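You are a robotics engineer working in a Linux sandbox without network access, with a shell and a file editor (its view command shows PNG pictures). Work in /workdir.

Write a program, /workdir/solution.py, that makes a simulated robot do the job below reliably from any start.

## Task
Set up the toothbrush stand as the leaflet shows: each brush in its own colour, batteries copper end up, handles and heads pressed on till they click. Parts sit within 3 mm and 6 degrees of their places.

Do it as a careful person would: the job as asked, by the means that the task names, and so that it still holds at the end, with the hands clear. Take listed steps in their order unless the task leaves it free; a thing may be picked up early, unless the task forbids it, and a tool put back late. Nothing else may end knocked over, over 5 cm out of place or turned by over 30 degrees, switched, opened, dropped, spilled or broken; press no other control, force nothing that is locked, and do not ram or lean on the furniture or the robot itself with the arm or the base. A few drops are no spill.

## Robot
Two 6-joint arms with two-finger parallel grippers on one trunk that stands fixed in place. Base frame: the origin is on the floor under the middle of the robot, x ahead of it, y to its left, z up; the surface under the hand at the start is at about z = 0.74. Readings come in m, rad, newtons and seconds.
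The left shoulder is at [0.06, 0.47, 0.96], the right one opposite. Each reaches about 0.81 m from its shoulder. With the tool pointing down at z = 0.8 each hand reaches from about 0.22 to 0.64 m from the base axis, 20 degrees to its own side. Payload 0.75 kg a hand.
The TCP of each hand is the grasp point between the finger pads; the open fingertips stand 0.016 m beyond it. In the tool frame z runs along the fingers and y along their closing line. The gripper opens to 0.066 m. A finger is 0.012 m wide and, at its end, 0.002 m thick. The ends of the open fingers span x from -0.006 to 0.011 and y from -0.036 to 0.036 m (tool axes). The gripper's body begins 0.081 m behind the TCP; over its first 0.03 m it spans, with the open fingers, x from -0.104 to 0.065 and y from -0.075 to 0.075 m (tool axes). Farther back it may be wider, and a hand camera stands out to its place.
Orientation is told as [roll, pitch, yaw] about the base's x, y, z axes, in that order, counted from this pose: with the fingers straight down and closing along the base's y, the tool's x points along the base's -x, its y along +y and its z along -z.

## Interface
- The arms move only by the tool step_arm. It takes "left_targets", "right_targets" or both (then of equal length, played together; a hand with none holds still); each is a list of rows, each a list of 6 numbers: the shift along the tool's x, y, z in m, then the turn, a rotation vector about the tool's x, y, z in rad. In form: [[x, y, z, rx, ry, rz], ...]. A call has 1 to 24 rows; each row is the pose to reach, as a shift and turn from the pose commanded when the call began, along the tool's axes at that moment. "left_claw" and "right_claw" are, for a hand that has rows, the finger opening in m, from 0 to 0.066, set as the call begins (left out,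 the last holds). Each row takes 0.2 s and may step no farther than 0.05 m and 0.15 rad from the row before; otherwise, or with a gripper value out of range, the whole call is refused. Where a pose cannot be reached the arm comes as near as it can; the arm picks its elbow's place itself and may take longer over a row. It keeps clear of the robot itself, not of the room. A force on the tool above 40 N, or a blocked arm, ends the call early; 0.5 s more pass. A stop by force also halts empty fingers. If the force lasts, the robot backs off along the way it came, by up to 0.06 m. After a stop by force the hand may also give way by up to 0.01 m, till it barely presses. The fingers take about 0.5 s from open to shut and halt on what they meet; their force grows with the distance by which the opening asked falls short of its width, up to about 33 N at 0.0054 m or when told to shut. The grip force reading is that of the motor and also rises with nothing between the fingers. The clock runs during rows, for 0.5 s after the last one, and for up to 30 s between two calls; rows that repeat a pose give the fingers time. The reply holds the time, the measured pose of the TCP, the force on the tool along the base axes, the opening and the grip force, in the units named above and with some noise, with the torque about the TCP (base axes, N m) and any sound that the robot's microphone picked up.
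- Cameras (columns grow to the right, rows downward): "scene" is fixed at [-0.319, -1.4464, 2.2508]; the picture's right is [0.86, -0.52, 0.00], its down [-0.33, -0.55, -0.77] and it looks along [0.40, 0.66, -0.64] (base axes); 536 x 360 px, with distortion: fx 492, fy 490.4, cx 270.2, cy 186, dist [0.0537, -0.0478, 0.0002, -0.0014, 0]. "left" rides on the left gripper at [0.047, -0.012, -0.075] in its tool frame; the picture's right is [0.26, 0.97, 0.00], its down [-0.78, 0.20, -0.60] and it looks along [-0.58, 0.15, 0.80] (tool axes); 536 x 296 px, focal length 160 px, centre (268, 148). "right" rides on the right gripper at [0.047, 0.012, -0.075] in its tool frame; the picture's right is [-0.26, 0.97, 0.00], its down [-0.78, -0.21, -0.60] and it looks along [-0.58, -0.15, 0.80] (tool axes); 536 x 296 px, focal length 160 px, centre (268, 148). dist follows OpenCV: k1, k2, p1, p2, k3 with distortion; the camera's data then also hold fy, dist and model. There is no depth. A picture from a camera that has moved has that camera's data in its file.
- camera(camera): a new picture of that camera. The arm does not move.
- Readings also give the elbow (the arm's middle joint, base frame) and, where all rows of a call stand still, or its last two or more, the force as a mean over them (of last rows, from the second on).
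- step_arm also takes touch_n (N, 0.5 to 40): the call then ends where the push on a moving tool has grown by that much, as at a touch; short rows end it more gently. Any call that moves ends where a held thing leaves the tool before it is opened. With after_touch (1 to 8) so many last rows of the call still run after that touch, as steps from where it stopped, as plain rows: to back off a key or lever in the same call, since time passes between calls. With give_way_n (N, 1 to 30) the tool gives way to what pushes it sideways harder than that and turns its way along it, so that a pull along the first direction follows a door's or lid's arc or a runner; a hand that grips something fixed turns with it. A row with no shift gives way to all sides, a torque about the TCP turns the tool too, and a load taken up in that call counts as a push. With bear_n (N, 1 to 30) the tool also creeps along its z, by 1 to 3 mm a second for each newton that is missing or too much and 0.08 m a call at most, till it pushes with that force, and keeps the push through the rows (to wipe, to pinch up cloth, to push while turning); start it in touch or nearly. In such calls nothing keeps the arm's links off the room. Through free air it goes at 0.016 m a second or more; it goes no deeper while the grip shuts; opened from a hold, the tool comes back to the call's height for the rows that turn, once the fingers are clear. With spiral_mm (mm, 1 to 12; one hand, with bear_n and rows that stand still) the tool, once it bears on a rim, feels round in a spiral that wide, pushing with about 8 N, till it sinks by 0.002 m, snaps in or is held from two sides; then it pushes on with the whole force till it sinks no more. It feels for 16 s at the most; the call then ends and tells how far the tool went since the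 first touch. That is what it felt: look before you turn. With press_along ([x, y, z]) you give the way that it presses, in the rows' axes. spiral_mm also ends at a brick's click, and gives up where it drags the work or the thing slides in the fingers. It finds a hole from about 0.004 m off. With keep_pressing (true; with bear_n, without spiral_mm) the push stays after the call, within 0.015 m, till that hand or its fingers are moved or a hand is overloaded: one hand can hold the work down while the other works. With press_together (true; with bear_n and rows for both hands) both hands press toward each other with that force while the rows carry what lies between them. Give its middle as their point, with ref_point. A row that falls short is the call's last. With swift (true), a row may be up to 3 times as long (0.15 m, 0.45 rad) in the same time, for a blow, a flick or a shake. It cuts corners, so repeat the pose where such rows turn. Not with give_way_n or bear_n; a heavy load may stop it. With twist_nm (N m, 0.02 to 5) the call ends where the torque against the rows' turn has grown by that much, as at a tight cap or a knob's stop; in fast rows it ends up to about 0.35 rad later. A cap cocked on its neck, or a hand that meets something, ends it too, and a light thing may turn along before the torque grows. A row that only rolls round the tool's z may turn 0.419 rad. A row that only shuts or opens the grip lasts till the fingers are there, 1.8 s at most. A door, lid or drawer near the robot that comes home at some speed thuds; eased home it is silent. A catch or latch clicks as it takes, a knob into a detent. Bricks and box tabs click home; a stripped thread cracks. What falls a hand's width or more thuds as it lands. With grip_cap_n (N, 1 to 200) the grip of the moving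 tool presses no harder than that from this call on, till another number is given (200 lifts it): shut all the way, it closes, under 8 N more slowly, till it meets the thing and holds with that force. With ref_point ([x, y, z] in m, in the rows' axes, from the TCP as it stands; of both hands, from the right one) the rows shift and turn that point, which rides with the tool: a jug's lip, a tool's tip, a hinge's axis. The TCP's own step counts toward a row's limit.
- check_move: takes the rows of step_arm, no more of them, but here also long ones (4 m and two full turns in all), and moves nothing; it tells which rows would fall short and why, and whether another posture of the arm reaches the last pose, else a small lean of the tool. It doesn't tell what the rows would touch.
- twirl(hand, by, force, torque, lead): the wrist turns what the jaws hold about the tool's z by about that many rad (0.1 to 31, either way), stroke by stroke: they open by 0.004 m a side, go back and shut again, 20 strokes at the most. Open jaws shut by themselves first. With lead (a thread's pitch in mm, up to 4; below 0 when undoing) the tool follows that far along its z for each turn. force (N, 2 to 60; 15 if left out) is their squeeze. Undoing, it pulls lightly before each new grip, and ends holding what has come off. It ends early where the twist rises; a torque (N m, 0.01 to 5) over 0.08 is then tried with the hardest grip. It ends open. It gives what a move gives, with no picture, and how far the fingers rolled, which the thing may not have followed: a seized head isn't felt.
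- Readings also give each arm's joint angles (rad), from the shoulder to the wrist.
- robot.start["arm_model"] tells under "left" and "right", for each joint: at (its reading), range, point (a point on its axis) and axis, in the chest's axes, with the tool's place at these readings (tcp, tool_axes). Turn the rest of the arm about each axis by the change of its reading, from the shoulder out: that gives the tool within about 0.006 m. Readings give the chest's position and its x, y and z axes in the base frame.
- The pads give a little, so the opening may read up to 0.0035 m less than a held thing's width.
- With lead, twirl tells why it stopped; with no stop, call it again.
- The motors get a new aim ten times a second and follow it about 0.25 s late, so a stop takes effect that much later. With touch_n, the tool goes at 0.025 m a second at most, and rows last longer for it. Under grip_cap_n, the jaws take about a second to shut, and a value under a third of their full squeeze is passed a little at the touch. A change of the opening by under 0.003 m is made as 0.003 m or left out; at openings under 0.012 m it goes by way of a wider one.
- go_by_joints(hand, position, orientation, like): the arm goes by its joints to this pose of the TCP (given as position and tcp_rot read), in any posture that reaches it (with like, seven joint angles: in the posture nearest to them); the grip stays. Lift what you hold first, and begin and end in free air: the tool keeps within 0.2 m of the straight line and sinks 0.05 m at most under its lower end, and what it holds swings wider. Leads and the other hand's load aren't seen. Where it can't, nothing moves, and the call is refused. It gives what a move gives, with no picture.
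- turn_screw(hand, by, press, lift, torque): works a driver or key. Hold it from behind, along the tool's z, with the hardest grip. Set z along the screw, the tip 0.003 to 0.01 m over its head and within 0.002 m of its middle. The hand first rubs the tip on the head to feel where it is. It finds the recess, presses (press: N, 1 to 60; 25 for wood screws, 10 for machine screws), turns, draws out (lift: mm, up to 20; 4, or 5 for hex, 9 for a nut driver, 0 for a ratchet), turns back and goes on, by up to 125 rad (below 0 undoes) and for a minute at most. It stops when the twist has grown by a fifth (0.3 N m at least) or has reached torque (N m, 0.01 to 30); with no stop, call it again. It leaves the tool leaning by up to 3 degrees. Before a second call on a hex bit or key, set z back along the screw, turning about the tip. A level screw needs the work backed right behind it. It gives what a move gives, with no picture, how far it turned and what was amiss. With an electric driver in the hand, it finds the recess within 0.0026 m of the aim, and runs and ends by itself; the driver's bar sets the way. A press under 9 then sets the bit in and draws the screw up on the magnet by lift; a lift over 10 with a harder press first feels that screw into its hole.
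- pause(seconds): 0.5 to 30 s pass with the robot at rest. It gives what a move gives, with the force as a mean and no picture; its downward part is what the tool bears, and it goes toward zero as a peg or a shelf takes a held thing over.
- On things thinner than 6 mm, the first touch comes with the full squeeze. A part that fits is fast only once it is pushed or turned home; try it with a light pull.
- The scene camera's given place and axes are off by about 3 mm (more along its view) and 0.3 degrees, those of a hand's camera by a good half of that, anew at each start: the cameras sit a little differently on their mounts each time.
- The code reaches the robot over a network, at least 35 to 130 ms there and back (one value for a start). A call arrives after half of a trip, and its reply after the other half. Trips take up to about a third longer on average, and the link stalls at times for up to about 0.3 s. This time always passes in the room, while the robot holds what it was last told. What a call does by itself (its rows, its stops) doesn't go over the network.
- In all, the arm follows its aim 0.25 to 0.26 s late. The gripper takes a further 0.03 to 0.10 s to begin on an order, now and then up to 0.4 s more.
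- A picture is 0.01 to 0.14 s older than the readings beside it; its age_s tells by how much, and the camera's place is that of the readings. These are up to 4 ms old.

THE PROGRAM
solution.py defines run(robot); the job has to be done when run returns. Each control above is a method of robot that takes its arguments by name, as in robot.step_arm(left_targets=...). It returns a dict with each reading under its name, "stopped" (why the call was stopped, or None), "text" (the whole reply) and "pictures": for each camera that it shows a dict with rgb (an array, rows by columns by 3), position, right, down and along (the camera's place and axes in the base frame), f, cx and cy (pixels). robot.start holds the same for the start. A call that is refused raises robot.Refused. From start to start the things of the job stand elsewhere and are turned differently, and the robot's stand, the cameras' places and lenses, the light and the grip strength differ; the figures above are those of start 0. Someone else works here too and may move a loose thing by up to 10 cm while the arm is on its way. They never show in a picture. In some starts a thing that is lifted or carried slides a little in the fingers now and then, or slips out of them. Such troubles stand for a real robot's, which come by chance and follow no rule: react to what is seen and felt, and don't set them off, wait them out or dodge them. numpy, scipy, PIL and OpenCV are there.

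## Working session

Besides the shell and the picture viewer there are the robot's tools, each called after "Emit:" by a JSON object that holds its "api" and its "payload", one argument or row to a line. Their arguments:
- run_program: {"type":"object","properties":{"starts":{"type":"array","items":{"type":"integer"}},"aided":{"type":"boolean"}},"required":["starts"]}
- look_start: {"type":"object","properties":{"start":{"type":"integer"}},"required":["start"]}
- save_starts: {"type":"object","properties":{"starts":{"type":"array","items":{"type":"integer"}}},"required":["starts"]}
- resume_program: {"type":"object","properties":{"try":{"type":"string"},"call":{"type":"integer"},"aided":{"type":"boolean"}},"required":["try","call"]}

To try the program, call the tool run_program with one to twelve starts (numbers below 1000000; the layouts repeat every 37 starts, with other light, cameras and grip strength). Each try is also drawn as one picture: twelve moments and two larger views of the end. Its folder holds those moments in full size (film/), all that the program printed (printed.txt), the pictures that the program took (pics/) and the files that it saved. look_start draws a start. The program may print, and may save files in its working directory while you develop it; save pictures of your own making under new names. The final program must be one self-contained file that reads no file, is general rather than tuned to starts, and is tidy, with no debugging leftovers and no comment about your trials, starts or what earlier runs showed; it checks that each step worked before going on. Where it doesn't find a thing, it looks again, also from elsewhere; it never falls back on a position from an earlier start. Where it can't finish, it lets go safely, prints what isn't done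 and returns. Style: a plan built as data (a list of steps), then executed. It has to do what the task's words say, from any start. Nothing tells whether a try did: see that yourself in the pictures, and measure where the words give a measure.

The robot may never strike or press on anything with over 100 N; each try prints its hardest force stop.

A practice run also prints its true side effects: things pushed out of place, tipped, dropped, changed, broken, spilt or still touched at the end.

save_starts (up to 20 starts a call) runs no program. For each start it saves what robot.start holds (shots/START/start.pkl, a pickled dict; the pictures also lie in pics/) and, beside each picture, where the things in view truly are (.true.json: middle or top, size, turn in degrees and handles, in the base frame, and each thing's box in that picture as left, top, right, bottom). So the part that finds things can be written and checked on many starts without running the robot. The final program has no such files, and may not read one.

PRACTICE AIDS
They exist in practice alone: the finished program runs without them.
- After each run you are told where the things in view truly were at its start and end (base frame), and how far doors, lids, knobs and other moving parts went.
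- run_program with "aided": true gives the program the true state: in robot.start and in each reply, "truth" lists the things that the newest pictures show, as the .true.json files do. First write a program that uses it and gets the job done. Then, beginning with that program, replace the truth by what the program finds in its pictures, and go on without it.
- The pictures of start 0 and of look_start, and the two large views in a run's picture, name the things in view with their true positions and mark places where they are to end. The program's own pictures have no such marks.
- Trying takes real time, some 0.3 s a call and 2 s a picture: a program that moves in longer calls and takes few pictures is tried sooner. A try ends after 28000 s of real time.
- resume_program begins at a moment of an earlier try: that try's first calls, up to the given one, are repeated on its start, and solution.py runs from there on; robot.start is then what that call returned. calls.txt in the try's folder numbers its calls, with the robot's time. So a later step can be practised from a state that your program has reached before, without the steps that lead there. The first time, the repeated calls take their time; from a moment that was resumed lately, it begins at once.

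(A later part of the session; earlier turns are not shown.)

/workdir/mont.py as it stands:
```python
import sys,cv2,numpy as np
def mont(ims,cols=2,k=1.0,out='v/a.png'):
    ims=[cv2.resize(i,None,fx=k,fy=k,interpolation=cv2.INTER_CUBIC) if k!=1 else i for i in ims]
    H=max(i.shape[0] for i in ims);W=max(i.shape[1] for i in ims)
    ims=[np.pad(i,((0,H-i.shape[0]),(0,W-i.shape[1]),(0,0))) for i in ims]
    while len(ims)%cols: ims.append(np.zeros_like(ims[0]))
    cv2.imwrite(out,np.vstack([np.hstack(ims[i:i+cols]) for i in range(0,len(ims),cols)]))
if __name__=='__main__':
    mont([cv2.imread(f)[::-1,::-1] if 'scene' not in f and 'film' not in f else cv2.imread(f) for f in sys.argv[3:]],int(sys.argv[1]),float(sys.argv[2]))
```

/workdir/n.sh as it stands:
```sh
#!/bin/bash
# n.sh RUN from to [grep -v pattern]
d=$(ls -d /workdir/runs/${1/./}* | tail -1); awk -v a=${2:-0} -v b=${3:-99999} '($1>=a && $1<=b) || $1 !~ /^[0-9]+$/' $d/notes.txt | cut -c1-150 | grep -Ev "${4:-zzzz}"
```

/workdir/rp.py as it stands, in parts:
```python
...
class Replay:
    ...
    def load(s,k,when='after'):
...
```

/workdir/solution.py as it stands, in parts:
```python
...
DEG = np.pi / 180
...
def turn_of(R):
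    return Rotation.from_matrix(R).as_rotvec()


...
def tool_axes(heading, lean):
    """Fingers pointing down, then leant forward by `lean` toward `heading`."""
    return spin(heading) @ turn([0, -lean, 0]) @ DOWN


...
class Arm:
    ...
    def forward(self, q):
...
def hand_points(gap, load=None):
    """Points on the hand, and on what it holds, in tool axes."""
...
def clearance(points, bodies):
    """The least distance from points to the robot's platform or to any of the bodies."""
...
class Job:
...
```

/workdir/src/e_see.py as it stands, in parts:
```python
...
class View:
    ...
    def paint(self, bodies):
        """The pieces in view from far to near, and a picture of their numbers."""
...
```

View /workdir/v/b.png

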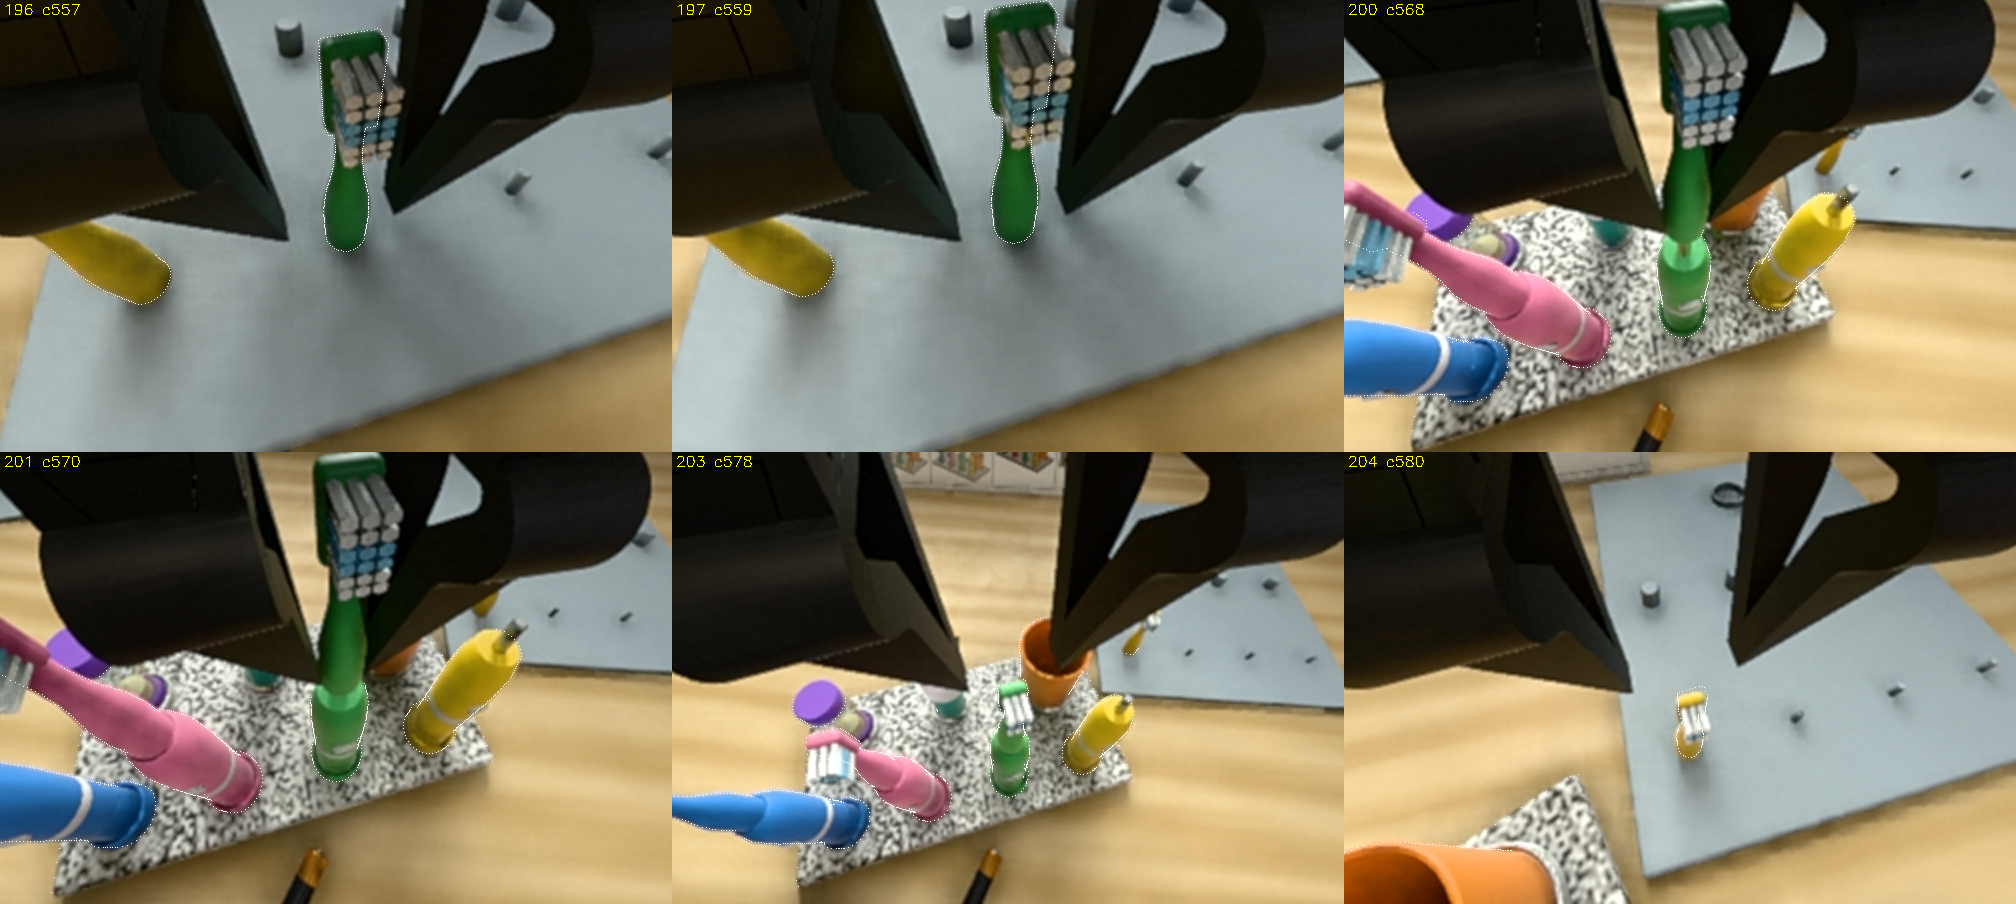

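```bash
cd /workdir; python3 rp.py 018_start4 m c99 c102 c105 c109 c111 c113 c122 c126 c128; python3 - <<'E'
import pickle,numpy as np
for r,names in (('018_start4',['green']),('018_start6',['blue'])):
    L=pickle.load(open('/workdir/runs/%s/log.pkl'%r,'rb'))
    print([n for n in L['notes'] if '==' in n][-3:])
    last=None
    for i,(n,k,x) in enumerate(L['calls'],1):
        for t in x.get('truth',[]):
            if names[0] in t['name'] and 'cup' in t['name'] and (i>len(L['calls'])-45): print(i,n,t['name'],t['centre'],t['yaw'],x.get('left_position'))
L=pickle.load(open('/workdir/runs/018_start4/log.pkl','rb'))
for i,(n,k,x) in enumerate(L['calls'],1):
    for t in x.get('truth',[]):
        if 'timer' in t['name'] and 97<i<135: print(i,t['centre'],t['tilt'],end=' | ')
E
```

```text
['160 == fit tube None', '187 == fit cup yellow', '213 == fit cup green']
['195 == fit cup green', '220 == fit cup pink', '246 == fit cup blue']
98 [0.766, 0.356, 0.79] 0 | 99 [0.766, 0.356, 0.79] 0 | 100 [0.765, 0.356, 0.791] 1 | 101 [0.764, 0.355, 0.813] 1 | 102 [0.764, 0.355, 0.814] 1 | 103 [0.356, 0.141, 0.864] 2 | 104 [0.354, 0.143, 0.844] 2 | 105 [0.353, 0.143, 0.843] 2 | 106 [0.341, 0.138, 0.822] 4 | 107 [0.341, 0.137, 0.813] 4 | 108 [0.342, 0.138, 0.811] 4 | 109 [0.342, 0.137, 0.811] 4 | 110 [0.345, 0.136, 0.808] 5 | 111 [0.345, 0.136, 0.808] 5 | 112 [0.346, 0.134, 0.815] 5 | 113 [0.346, 0.134, 0.815] 5 | 114 [0.346, 0.136, 0.808] 7 | 115 [0.346, 0.136, 0.808] 7 | 116 [0.346, 0.135, 0.815] 7 | 117 [0.346, 0.135, 0.815] 7 | 118 [0.347, 0.136, 0.808] 8 | 119 [0.347, 0.136, 0.808] 8 | 120 [0.348, 0.136, 0.814] 8 | 121 [0.352, 0.141, 0.845] 5 | 122 [0.352, 0.141, 0.845] 5 | 123 [0.344, 0.139, 0.822] 5 | 124 [0.343, 0.138, 0.815] 5 | 125 [0.342, 0.139, 0.81] 5 | 126 [0.342, 0.139, 0.81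] 5 | 127 [0.345, 0.138, 0.807] 7 | 128 [0.345, 0.138, 0.807] 7 | 129 [0.345, 0.136, 0.814] 7 | 130 [0.345, 0.136, 0.814] 7 | 131 [0.345, 0.136, 0.808] 8 | 132 [0.345, 0.136, 0.808] 8 | 133 [0.343, 0.137, 0.811] 8 | 134 [0.343, 0.137, 0.811] 8 | 
```

View /workdir/v/a.png

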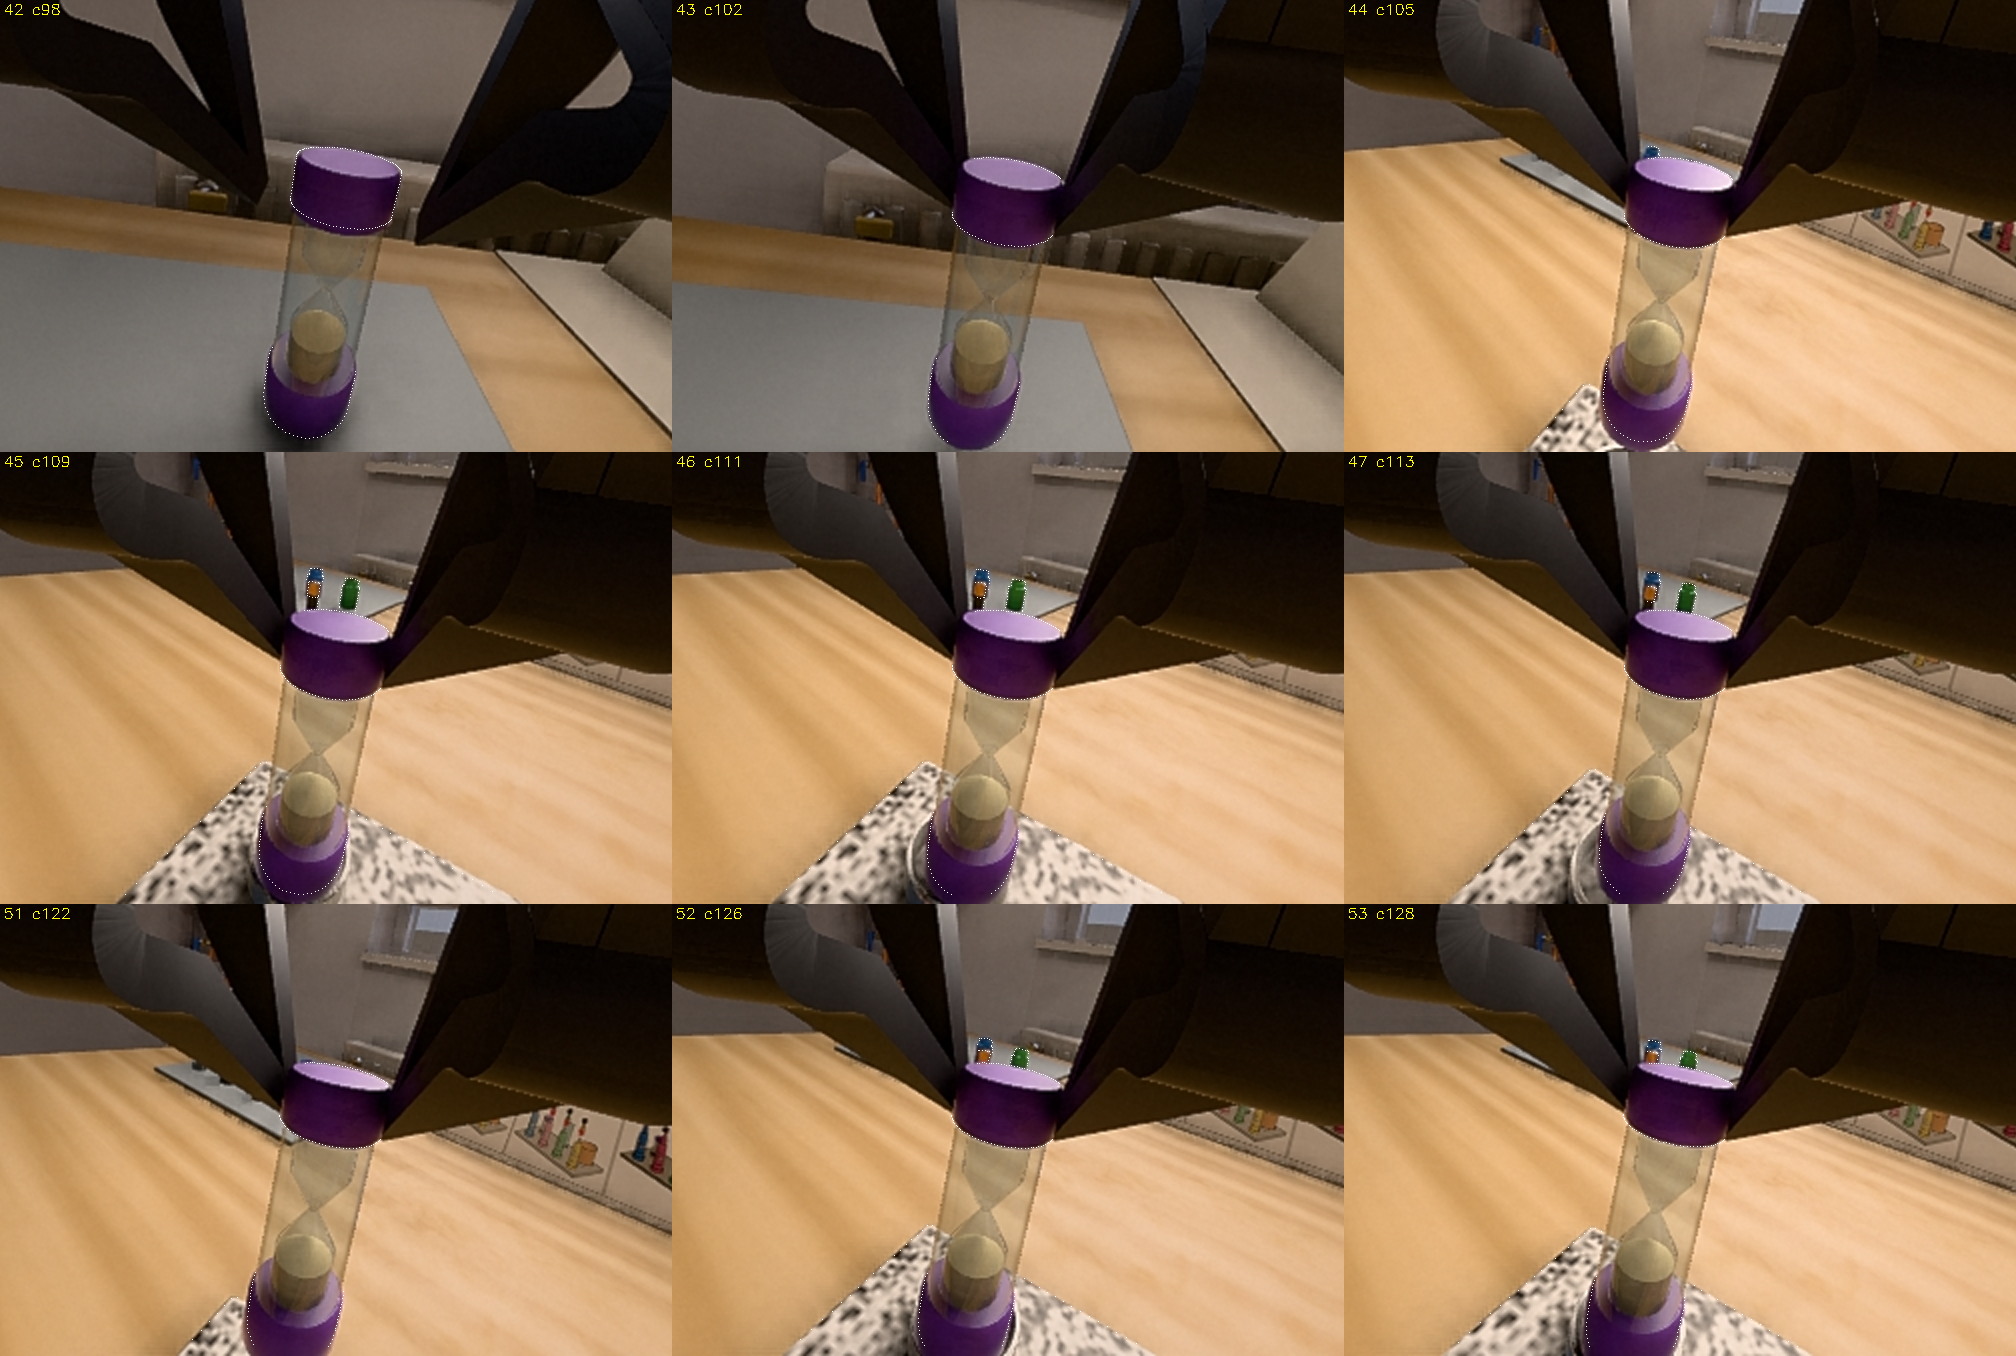

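```bash
cd /workdir; cat > h1.py <<'E'
"pixel shift of held parts between the first and second check: h1.py RUN"
from rp import *
for d in sorted(glob.glob('/workdir/runs/%s*'%sys.argv[1])):
    R=Replay(d.split('/')[-1]); N=R.L['notes']; out=[]; first=None
    for n in N:
        w=n.split()
        if w[1]=='==': first=None; name=' '.join(w[3:])[:12]; done=False
        if w[1]=='held' and not done:
            k=[i for i,sn in enumerate(R.L['snaps']) if sn['call']<=int(w[0])][-1]
            v=R.load(k); g=np.log(v.rgb+0.05)
            e=np.hypot(cv2.Sobel(g,-1,1,0),cv2.Sobel(g,-1,0,1)).max(2); e=np.sqrt(e)
            if first is None:
                layers,num=v.paint([v.arm.held]); m=cv2.dilate(((num>=0)&(num<len(layers))).astype('u1'),np.ones((5,5)))>0; first=(e,m,k)
            else:
                e0,m,k0=first; ys,xs=np.nonzero(m); best=[]
                for dy in range(-12,13):
                    for dx in range(-5,6):
                        best.append((np.corrcoef(e0[ys,xs],e[np.clip(ys+dy,0,295),np.clip(xs+dx,0,535)])[0,1],dx,dy))
                b=max(best); z=[x for x in best if x[1:]==(0,0)][0]; done=True
                if b[1:]!=(0,0) or b[0]<0.4: out.append('%s k%d,%d %.2f(%d,%d) vs %.2f'%(name,k0,k,*b,z[0]))
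    print(d.split('/')[-1],out)
E
python3 h1.py 018
```

```text
018_start1 ['battery gree k106,107 0.44(1,0) vs 0.42', 'head green k198,199 0.72(-1,0) vs 0.72']
018_start2 []
018_start3 ['beaker None k32,33 0.76(0,-1) vs 0.75', 'battery gree k104,105 0.38(1,-1) vs 0.30']
018_start4 []
018_start5 ['cup green k66,67 0.77(1,-5) vs 0.14', 'battery gree k99,100 0.58(0,-2) vs 0.36', 'battery pink k108,109 0.61(0,-1) vs 0.54']
018_start6 []
```

```bash
cd /workdir; python3 rp.py 018_start5 m 65 66 67 98 99 100 107 108 109; ./n.sh 018_start5 185 345 'seen|approach|grip'
```

```text
185 push 3 [0.847, -0.269, -0.041] [4.9, -12.7, 1.3] 
190 placed green cup [-38.5, -32.3, 15.3] 0.887
190 == fit cup pink
197 gap 0.024 26.3
199 held [11.1, 0.4, 36.7] 13.3 0.991 moved 1.388
202 held [11.2, 0.5, 37.0] 13.3 0.885 moved 1.238
206 hover [-0.2, 0.1, 18.8] 0.962
207 down [0.5, -0.5, 7.0] [0.0, 0.0, 0.0]
210 push 3 [0.261, 0.289, -0.94] [-0.9, 2.8, 9.0] 
215 placed pink cup [-38.6, 32.7, 15.1] 0.881
215 == fit cup blue
222 gap 0.024 26.0
224 held [13.9, 0.4, 35.5] 19.0 1.0 moved 0.963
227 held [11.9, 0.2, 36.2] 14.4 0.828 moved 2.2
231 hover [0.6, 1.2, 18.6] 0.93
232 down [2.1, -0.1, 9.1] [0.0, 0.0, 0.0]
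235 push 3 [2.6, 0.2, -0.9] [-3.2, 8.1, 5.8] 
240 placed blue cup [-38.3, 97.6, 15.6] 0.964
240 == fit battery yellow
242    snap 88 poor: battery 0.40/47
245 gap 0.012 26.4
247    snap 90 poor: battery 0.43/47
247 held [14.7, 0.2, 51.9] 12.4 0.88 moved 1.625
250 held [16.3, -0.0, 52.2] 14.9 0.768 moved 2.4
254 hover [0.8, -1.1, 44.7] 0.705
255 down [-0.2, -0.2, 30.3] [0.0, 0.0, 0.0]
262 placed battery [-37.9, -97.7, 19.3] 0.853
262 == fit battery green
268    snap 97 poor: battery 0.41/71
271 gap 0.013 26.6
273    snap 99 poor: battery 0.44/63
273 held [11.6, 0.8, 50.6] 10.7 0.917 moved 1.918
276 held [11.7, 0.6, 50.5] 10.9 0.733 moved 1.158
280 hover [0.5, -1.6, 44.8] 0.709
281 down [-0.1, 1.1, 29.8] [0.0, 0.0, 0.0]
288 placed battery [-37.5, -32.2, 18.5] 1.0
288 == fit battery pink
297 gap 0.012 26.2
299 held [9.9, 0.1, 51.1] 9.2 0.852 moved 1.257
302 held [10.5, 0.1, 51.1] 9.9 0.892 moved 1.298
306 hover [-0.3, -0.6, 44.0] 0.778
307 down [0.5, 0.0, 30.5] [0.0, 0.0, 0.0]
314 placed battery [-37.1, 32.7, 18.7] 1.0
314 == fit battery blue
323 gap 0.012 25.9
325 held [16.8, 0.5, 58.5] 16.3 0.667 moved 8.6
328 held [13.7, 0.8, 59.9] 11.9 0.785 moved 3.5
332 hover [0.2, 0.1, 45.0] 0.634
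333 down [0.5, -1.7, 31.8] [0.0, 0.0, 0.0]
340 placed battery [-38.0, 97.2, 19.5] 1.0
340 == drag right
340 drag left [-13.9, -59.7, -0.1] 16.8
340 stroke 2.2 left [-38.0, 32.5, 31.0] 0.0 15.0 expect 23.5
344    snap 124 poor: battery 0.44/52
```

View /workdir/v/a.png

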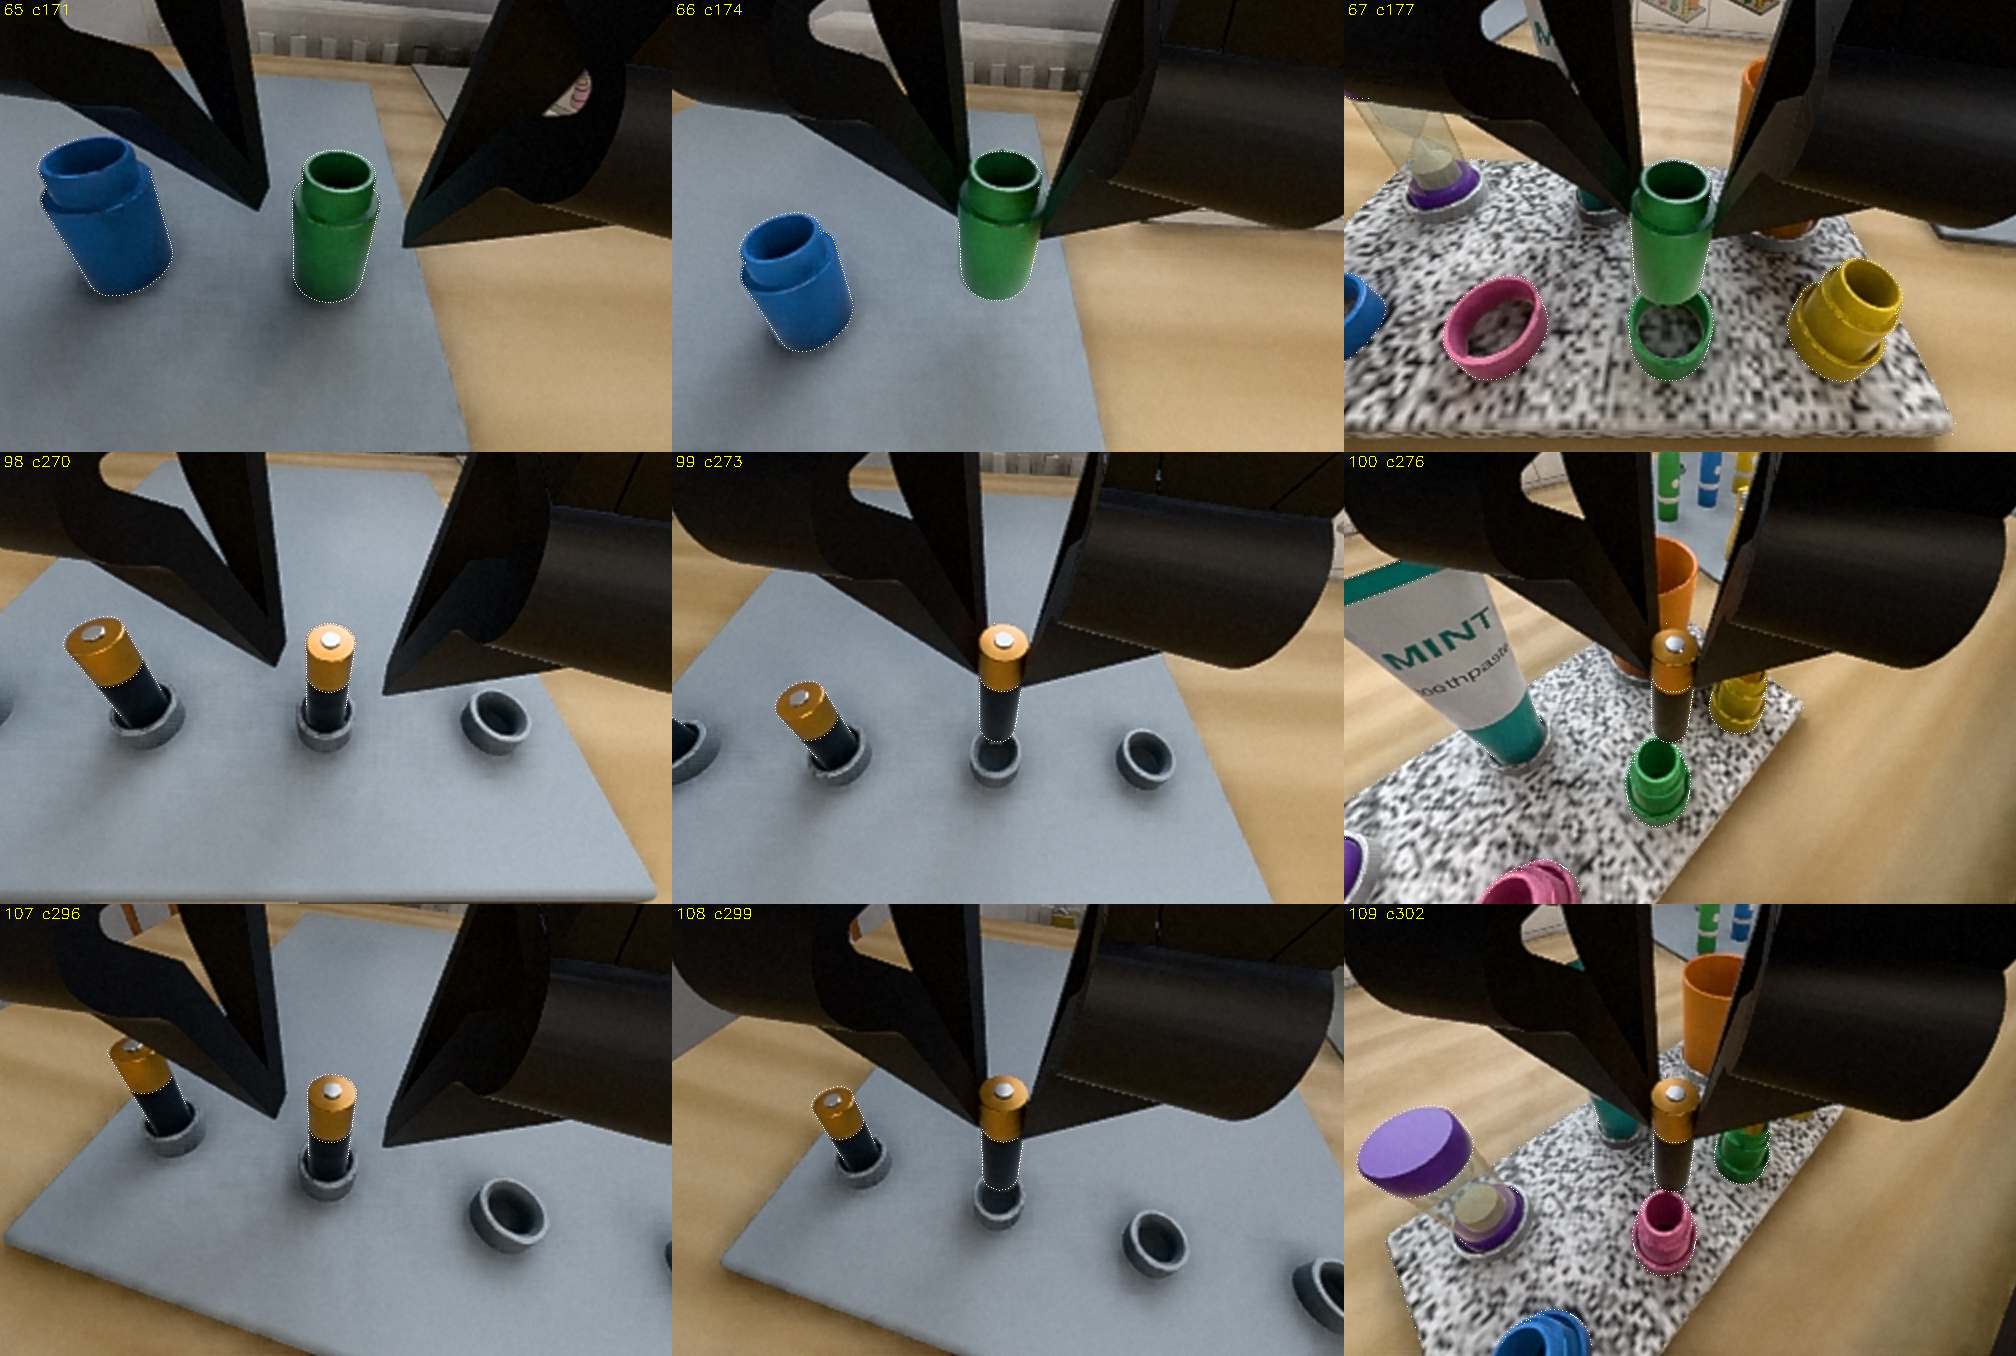

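```bash
cd /workdir; python3 - <<'E'
import pickle,numpy as np
for r,c in (('018_start4','green'),('018_start6','blue')):
    L=pickle.load(open('/workdir/runs/%s/log.pkl'%r,'rb'))
    print({t['name'] for n,k,x in L['calls'] for t in x.get('truth',[])} if c=='blue' else '')
    last=None
    for i,(n,k,x) in enumerate(L['calls'],1):
        for t in x.get('truth',[]):
            if c in t['name'] and 'head' not in t['name'] and 'handle' not in t['name']:
                if last is None or np.abs(np.array(t['centre'])-last[1]).max()>0.003: print(r,'prev seen',last and last[0],'now',i,n,t['name'],t['centre'],t['yaw'],x.get('left_position'))
                last=(i,np.array(t['centre']))
    print([n for n in L['notes'] if '==' in n][-3:])
E
./n.sh 018_start3 335 999 'seen|approach|poor|score' | tail -32
```

```text
['160 == fit tube None', '187 == fit cup yellow', '213 == fit cup green']
{'toothbrush stand', 'brush head', 'toothbrush battery', 'brush handle', 'rinsing beaker', 'mint toothpaste tube', 'battery cup', 'sand timer'}
['195 == fit cup green', '220 == fit cup pink', '246 == fit cup blue']
347 == drag right
347 drag left [-4.7, -60.7, -0.1] 15.4
347 stroke 1.926 left [-38.0, 32.5, 31.0] 0.0 15.0 expect 23.9
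353 dragged 0.031 [5.2, 2.0, 2.0]
356 drag left [-4.7, 5.2, 0.0] 8.6
356 stroke 1.004 left [-38.0, 97.5, 31.0] -15.0 15.0 expect 18.3
362 dragged 0.032 [12.5, 3.5, 2.0]
365 drag left [-1.7, 5.2, 0.0] 7.3
365 stroke 1.077 left [-38.0, 97.5, 31.0] -15.0 15.0 expect 18.1
371 TEXT arm can: row 1 (row 1: the arm would meet the robot's body; short by 0.007 m and 0.017 rad) right_position: [0.287, -0.4486, 1.002] right_tc
371 dragged 0.032 [12.3, 3.4, 2.0]
374 drag left [-2.6, 4.4, -0.0] 7.0
374 stroke 1.051 left [-38.0, 97.5, 31.0] -15.0 15.0 expect 18.6
381 TEXT arm can: row 1 (row 1: the arm would meet the robot's body; short by 0.007 m and 0.017 rad) right_position: [0.287, -0.4486, 1.002] right_tc
381 dragged 0.032 [12.4, 4.1, 2.5]
384 drag left [-3.8, 3.2, -0.0] 6.9
384 stroke 1.024 left [-38.0, 97.5, 31.0] -15.0 15.0 expect 19.2
391 TEXT arm can: row 1 (row 1: the arm would meet the robot's body; short by 0.008 m and 0.017 rad) right_position: [0.287, -0.4486, 1.002] right_tc
391 dragged 0.032 [14.0, 4.8, 1.9]
394 drag left [-4.9, 1.7, -0.0] 7.2
394 stroke 1.052 left [-38.0, 97.5, 31.0] -15.0 15.0 expect 19.6
403 TEXT arm can: row 1 (row 1: the arm would meet the robot's body; short by 0.004 m and 0.0 rad) right_position: [0.287, -0.4486, 1.002] right_tcp_
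403 dragged 0.032 [13.5, 6.3, -0.8]
406 drag left [-5.6, 0.4, 0.0] 7.4
406 stroke 1.085 left [-38.0, 97.5, 31.0] -15.0 15.0 expect 19.9
415 TEXT arm can: row 1 (row 1: the arm would meet the robot's body; short by 0.005 m and 0.0 rad) right_position: [0.287, -0.4486, 1.002] right_tcp_
415 dragged 0.032 [14.5, 8.6, -0.8]
420 drag left [-4.3, 2.1, 0.0] 8.5
420 stroke 1.033 left [-38.0, 97.5, 31.0] -15.0 15.0 expect 18.8
431 TEXT arm can: row 1 (row 1: the arm would meet the robot's body; short by 0.006 m and 0.0 rad) right_position: [0.287, -0.4486, 1.002] right_tcp_
431 dragged 0.032 [14.6, 7.7, -0.6]
436 real 502.9 cpu 40.5
```

```bash
cd /workdir; grep -c TEXT runs/01[6-8]*/notes.txt; cat src/*.py > solution.py; cat >> solution.py <<'E'

def run(robot):
    job = Job(robot); arm = job.arms["left"]
    p0, R0, _ = arm.forward(arm.command)
    for lean, heading, y in ((0,0,0.12),(15,0,0.12),(30,0,0.12),(15,-45,0.12),(15,0,0.0),(15,0,0.25),(45,0,0.12)):
        out = []
        for z in (0.765, 0.78, 0.795, 0.81, 0.825):
            R = tool_axes(heading*DEG, lean*DEG); lo, hi = 0.12, 0.40
            for _ in range(6):
                x = (lo+hi)/2
                rows = [np.r_[(np.array(p)-p0)@R0, turn_of(R0.T@R)].tolist() for p in ((0.42,y,z),(x,y,z))]
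                t = robot.check_move(left_targets=rows)["text"]
                if "body" in t: lo = x
                else: hi = x
            P = np.array([hi,y,z]) + hand_points(0.03)@R.T
            out.append("%.3f(%.0f)" % (hi, 1e3*clearance(P, [])))
        print(lean, heading, y, *out)
E
python3 - <<'E'
import pickle,numpy as np
for r,c in (('018_start4',(0.753,0.337)),('018_start6',None)):
    L=pickle.load(open('/workdir/runs/%s/log.pkl'%r,'rb'))
    seen=[]
    for i,(n,k,x) in enumerate(L['calls'],1):
        for t in x.get('truth',[]):
            if t['name']=='battery cup' and t['centre'][0]>0.5 and t['centre'][2]<0.772:
                p=np.array(t['centre'])
                m=[s for s in seen if np.abs(s[0]-p).max()<0.004]
                if m: m[0][2]=i
                else: seen.append([p,i,i,x.get('left_position')])
    for s in seen: print(r,s)
E
```

```text
runs/016_start0/notes.txt:2
runs/017_start0/notes.txt:0
runs/018_start1/notes.txt:0
runs/018_start2/notes.txt:0
runs/018_start3/notes.txt:6
runs/018_start4/notes.txt:0
runs/018_start5/notes.txt:0
runs/018_start6/notes.txt:0
018_start4 [array([0.655, 0.381, 0.769]), 1, 216, [0.4189, 0.2648, 0.9801]]
018_start4 [array([0.652, 0.509, 0.769]), 1, 216, [0.4189, 0.2648, 0.9801]]
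018_start4 [array([0.656, 0.317, 0.769]), 1, 199, [0.4189, 0.2648, 0.9801]]
018_start4 [array([0.653, 0.445, 0.769]), 1, 195, [0.4189, 0.2648, 0.9801]]
018_start4 [array([0.735, 0.334, 0.769]), 216, 216, None]
018_start6 [array([0.644, 0.375, 0.769]), 1, 247, [0.2673, 0.1133, 1.0775]]
018_start6 [array([0.599, 0.495, 0.769]), 1, 228, [0.2673, 0.1133, 1.0775]]
018_start6 [array([0.667, 0.315, 0.769]), 1, 202, [0.2673, 0.1133, 1.0775]]
018_start6 [array([0.622, 0.435, 0.769]), 1, 177, [0.2673, 0.1133, 1.0775]]
018_start6 [array([0.598, 0.405, 0.769]), 248, 249, [0.6461, 0.373, 0.8212]]
```

Emit:
{"api": "run_program", "payload": {
  "starts": [0],
  "aided": true
}}

```text
start 0: the program ran to its end; ended at 15 s after 210 calls; force stops 0; side effects: none; picture: runs/019_start0/film.png
truly, at the start (base frame, m): toothbrush stand middle [0.559, 0.062, 0.755], turned -107.0 degrees; sand timer middle [0.728, 0.313, 0.79], turned -92.0 degrees; mint toothpaste tube middle [0.64, -0.28, 0.81], turned -90.0 degrees; rinsing beaker middle [0.732, 0.428, 0.788], turned -92.0 degrees; battery cup middle [0.619, 0.346, 0.769], turned -92.0 degrees; battery cup middle [0.624, 0.474, 0.769], turned -92.0 degrees; battery cup middle [0.616, 0.282, 0.769], turned -92.0 degrees; toothbrush battery middle [0.529, 0.349, 0.773], turned -92.0 degrees; battery cup middle [0.621, 0.41, 0.769], turned -92.0 degrees; toothbrush battery middle [0.526, 0.285, 0.773], turned -92.0 degrees; brush handle middle [0.535, -0.248, 0.8], turned -90.0 degrees; brush head middle [0.428, -0.376, 0.785], turned -90.0 degrees; brush handle middle [0.535, -0.376, 0.8], turned -90.0 degrees; brush head middle [0.428, -0.312, 0.785], turned -90.0 degrees; brush handle middle [0.535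, -0.184, 0.8], turned -90.0 degrees; brush head middle [0.428, -0.248, 0.785], turned -90.0 degrees
truly, at the end (base frame, m): toothbrush stand middle [0.559, 0.062, 0.755], turned -107.0 degrees; sand timer middle [0.728, 0.313, 0.79], turned -92.0 degrees; mint toothpaste tube middle [0.64, -0.28, 0.81], turned -90.0 degrees; rinsing beaker middle [0.732, 0.428, 0.788], turned -92.0 degrees; battery cup middle [0.619, 0.346, 0.769], turned -92.0 degrees; battery cup middle [0.624, 0.474, 0.769], turned -92.0 degrees; battery cup middle [0.616, 0.282, 0.769], turned -92.0 degrees; toothbrush battery middle [0.529, 0.349, 0.773], turned -92.0 degrees; battery cup middle [0.621, 0.41, 0.769], turned -92.0 degrees; toothbrush battery middle [0.526, 0.285, 0.773], turned -92.0 degrees; brush handle middle [0.535, -0.248, 0.8], turned -90.0 degrees; brush head middle [0.428, -0.376, 0.785], turned -90.0 degrees; brush handle middle [0.535, -0.376, 0.8], turned -90.0 degrees; brush head middle [0.428, -0.312, 0.785], turned -90.0 degrees; brush handle middle [0.535, -0.184, 0.8], turned -90.0 degrees; brush head middle [0.428, -0.248, 0.785], turned -90.0 degrees
0 0 0.12 0.203(-8) 0.203(-3) 0.194(-7) 0.190(-7) 0.186(-1)
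15 0 0.12 0.260(7) 0.216(-0) 0.212(1) 0.199(0) 0.190(-0)
30 0 0.12 0.273(-7) 0.273(-2) 0.260(13) 0.208(3) 0.194(3)
15 -45 0.12 0.247(5) 0.247(11) 0.238(11) 0.229(11) 0.216(11)
15 0 0.0 0.256(7) 0.216(-0) 0.208(1) 0.194(-4) 0.190(-0)
15 0 0.25 0.260(7) 0.216(-0) 0.212(1) 0.199(0) 0.190(-0)
45 0 0.12 0.282(-19) 0.278(-14) 0.278(-6) 0.278(3) 0.203(8)
```

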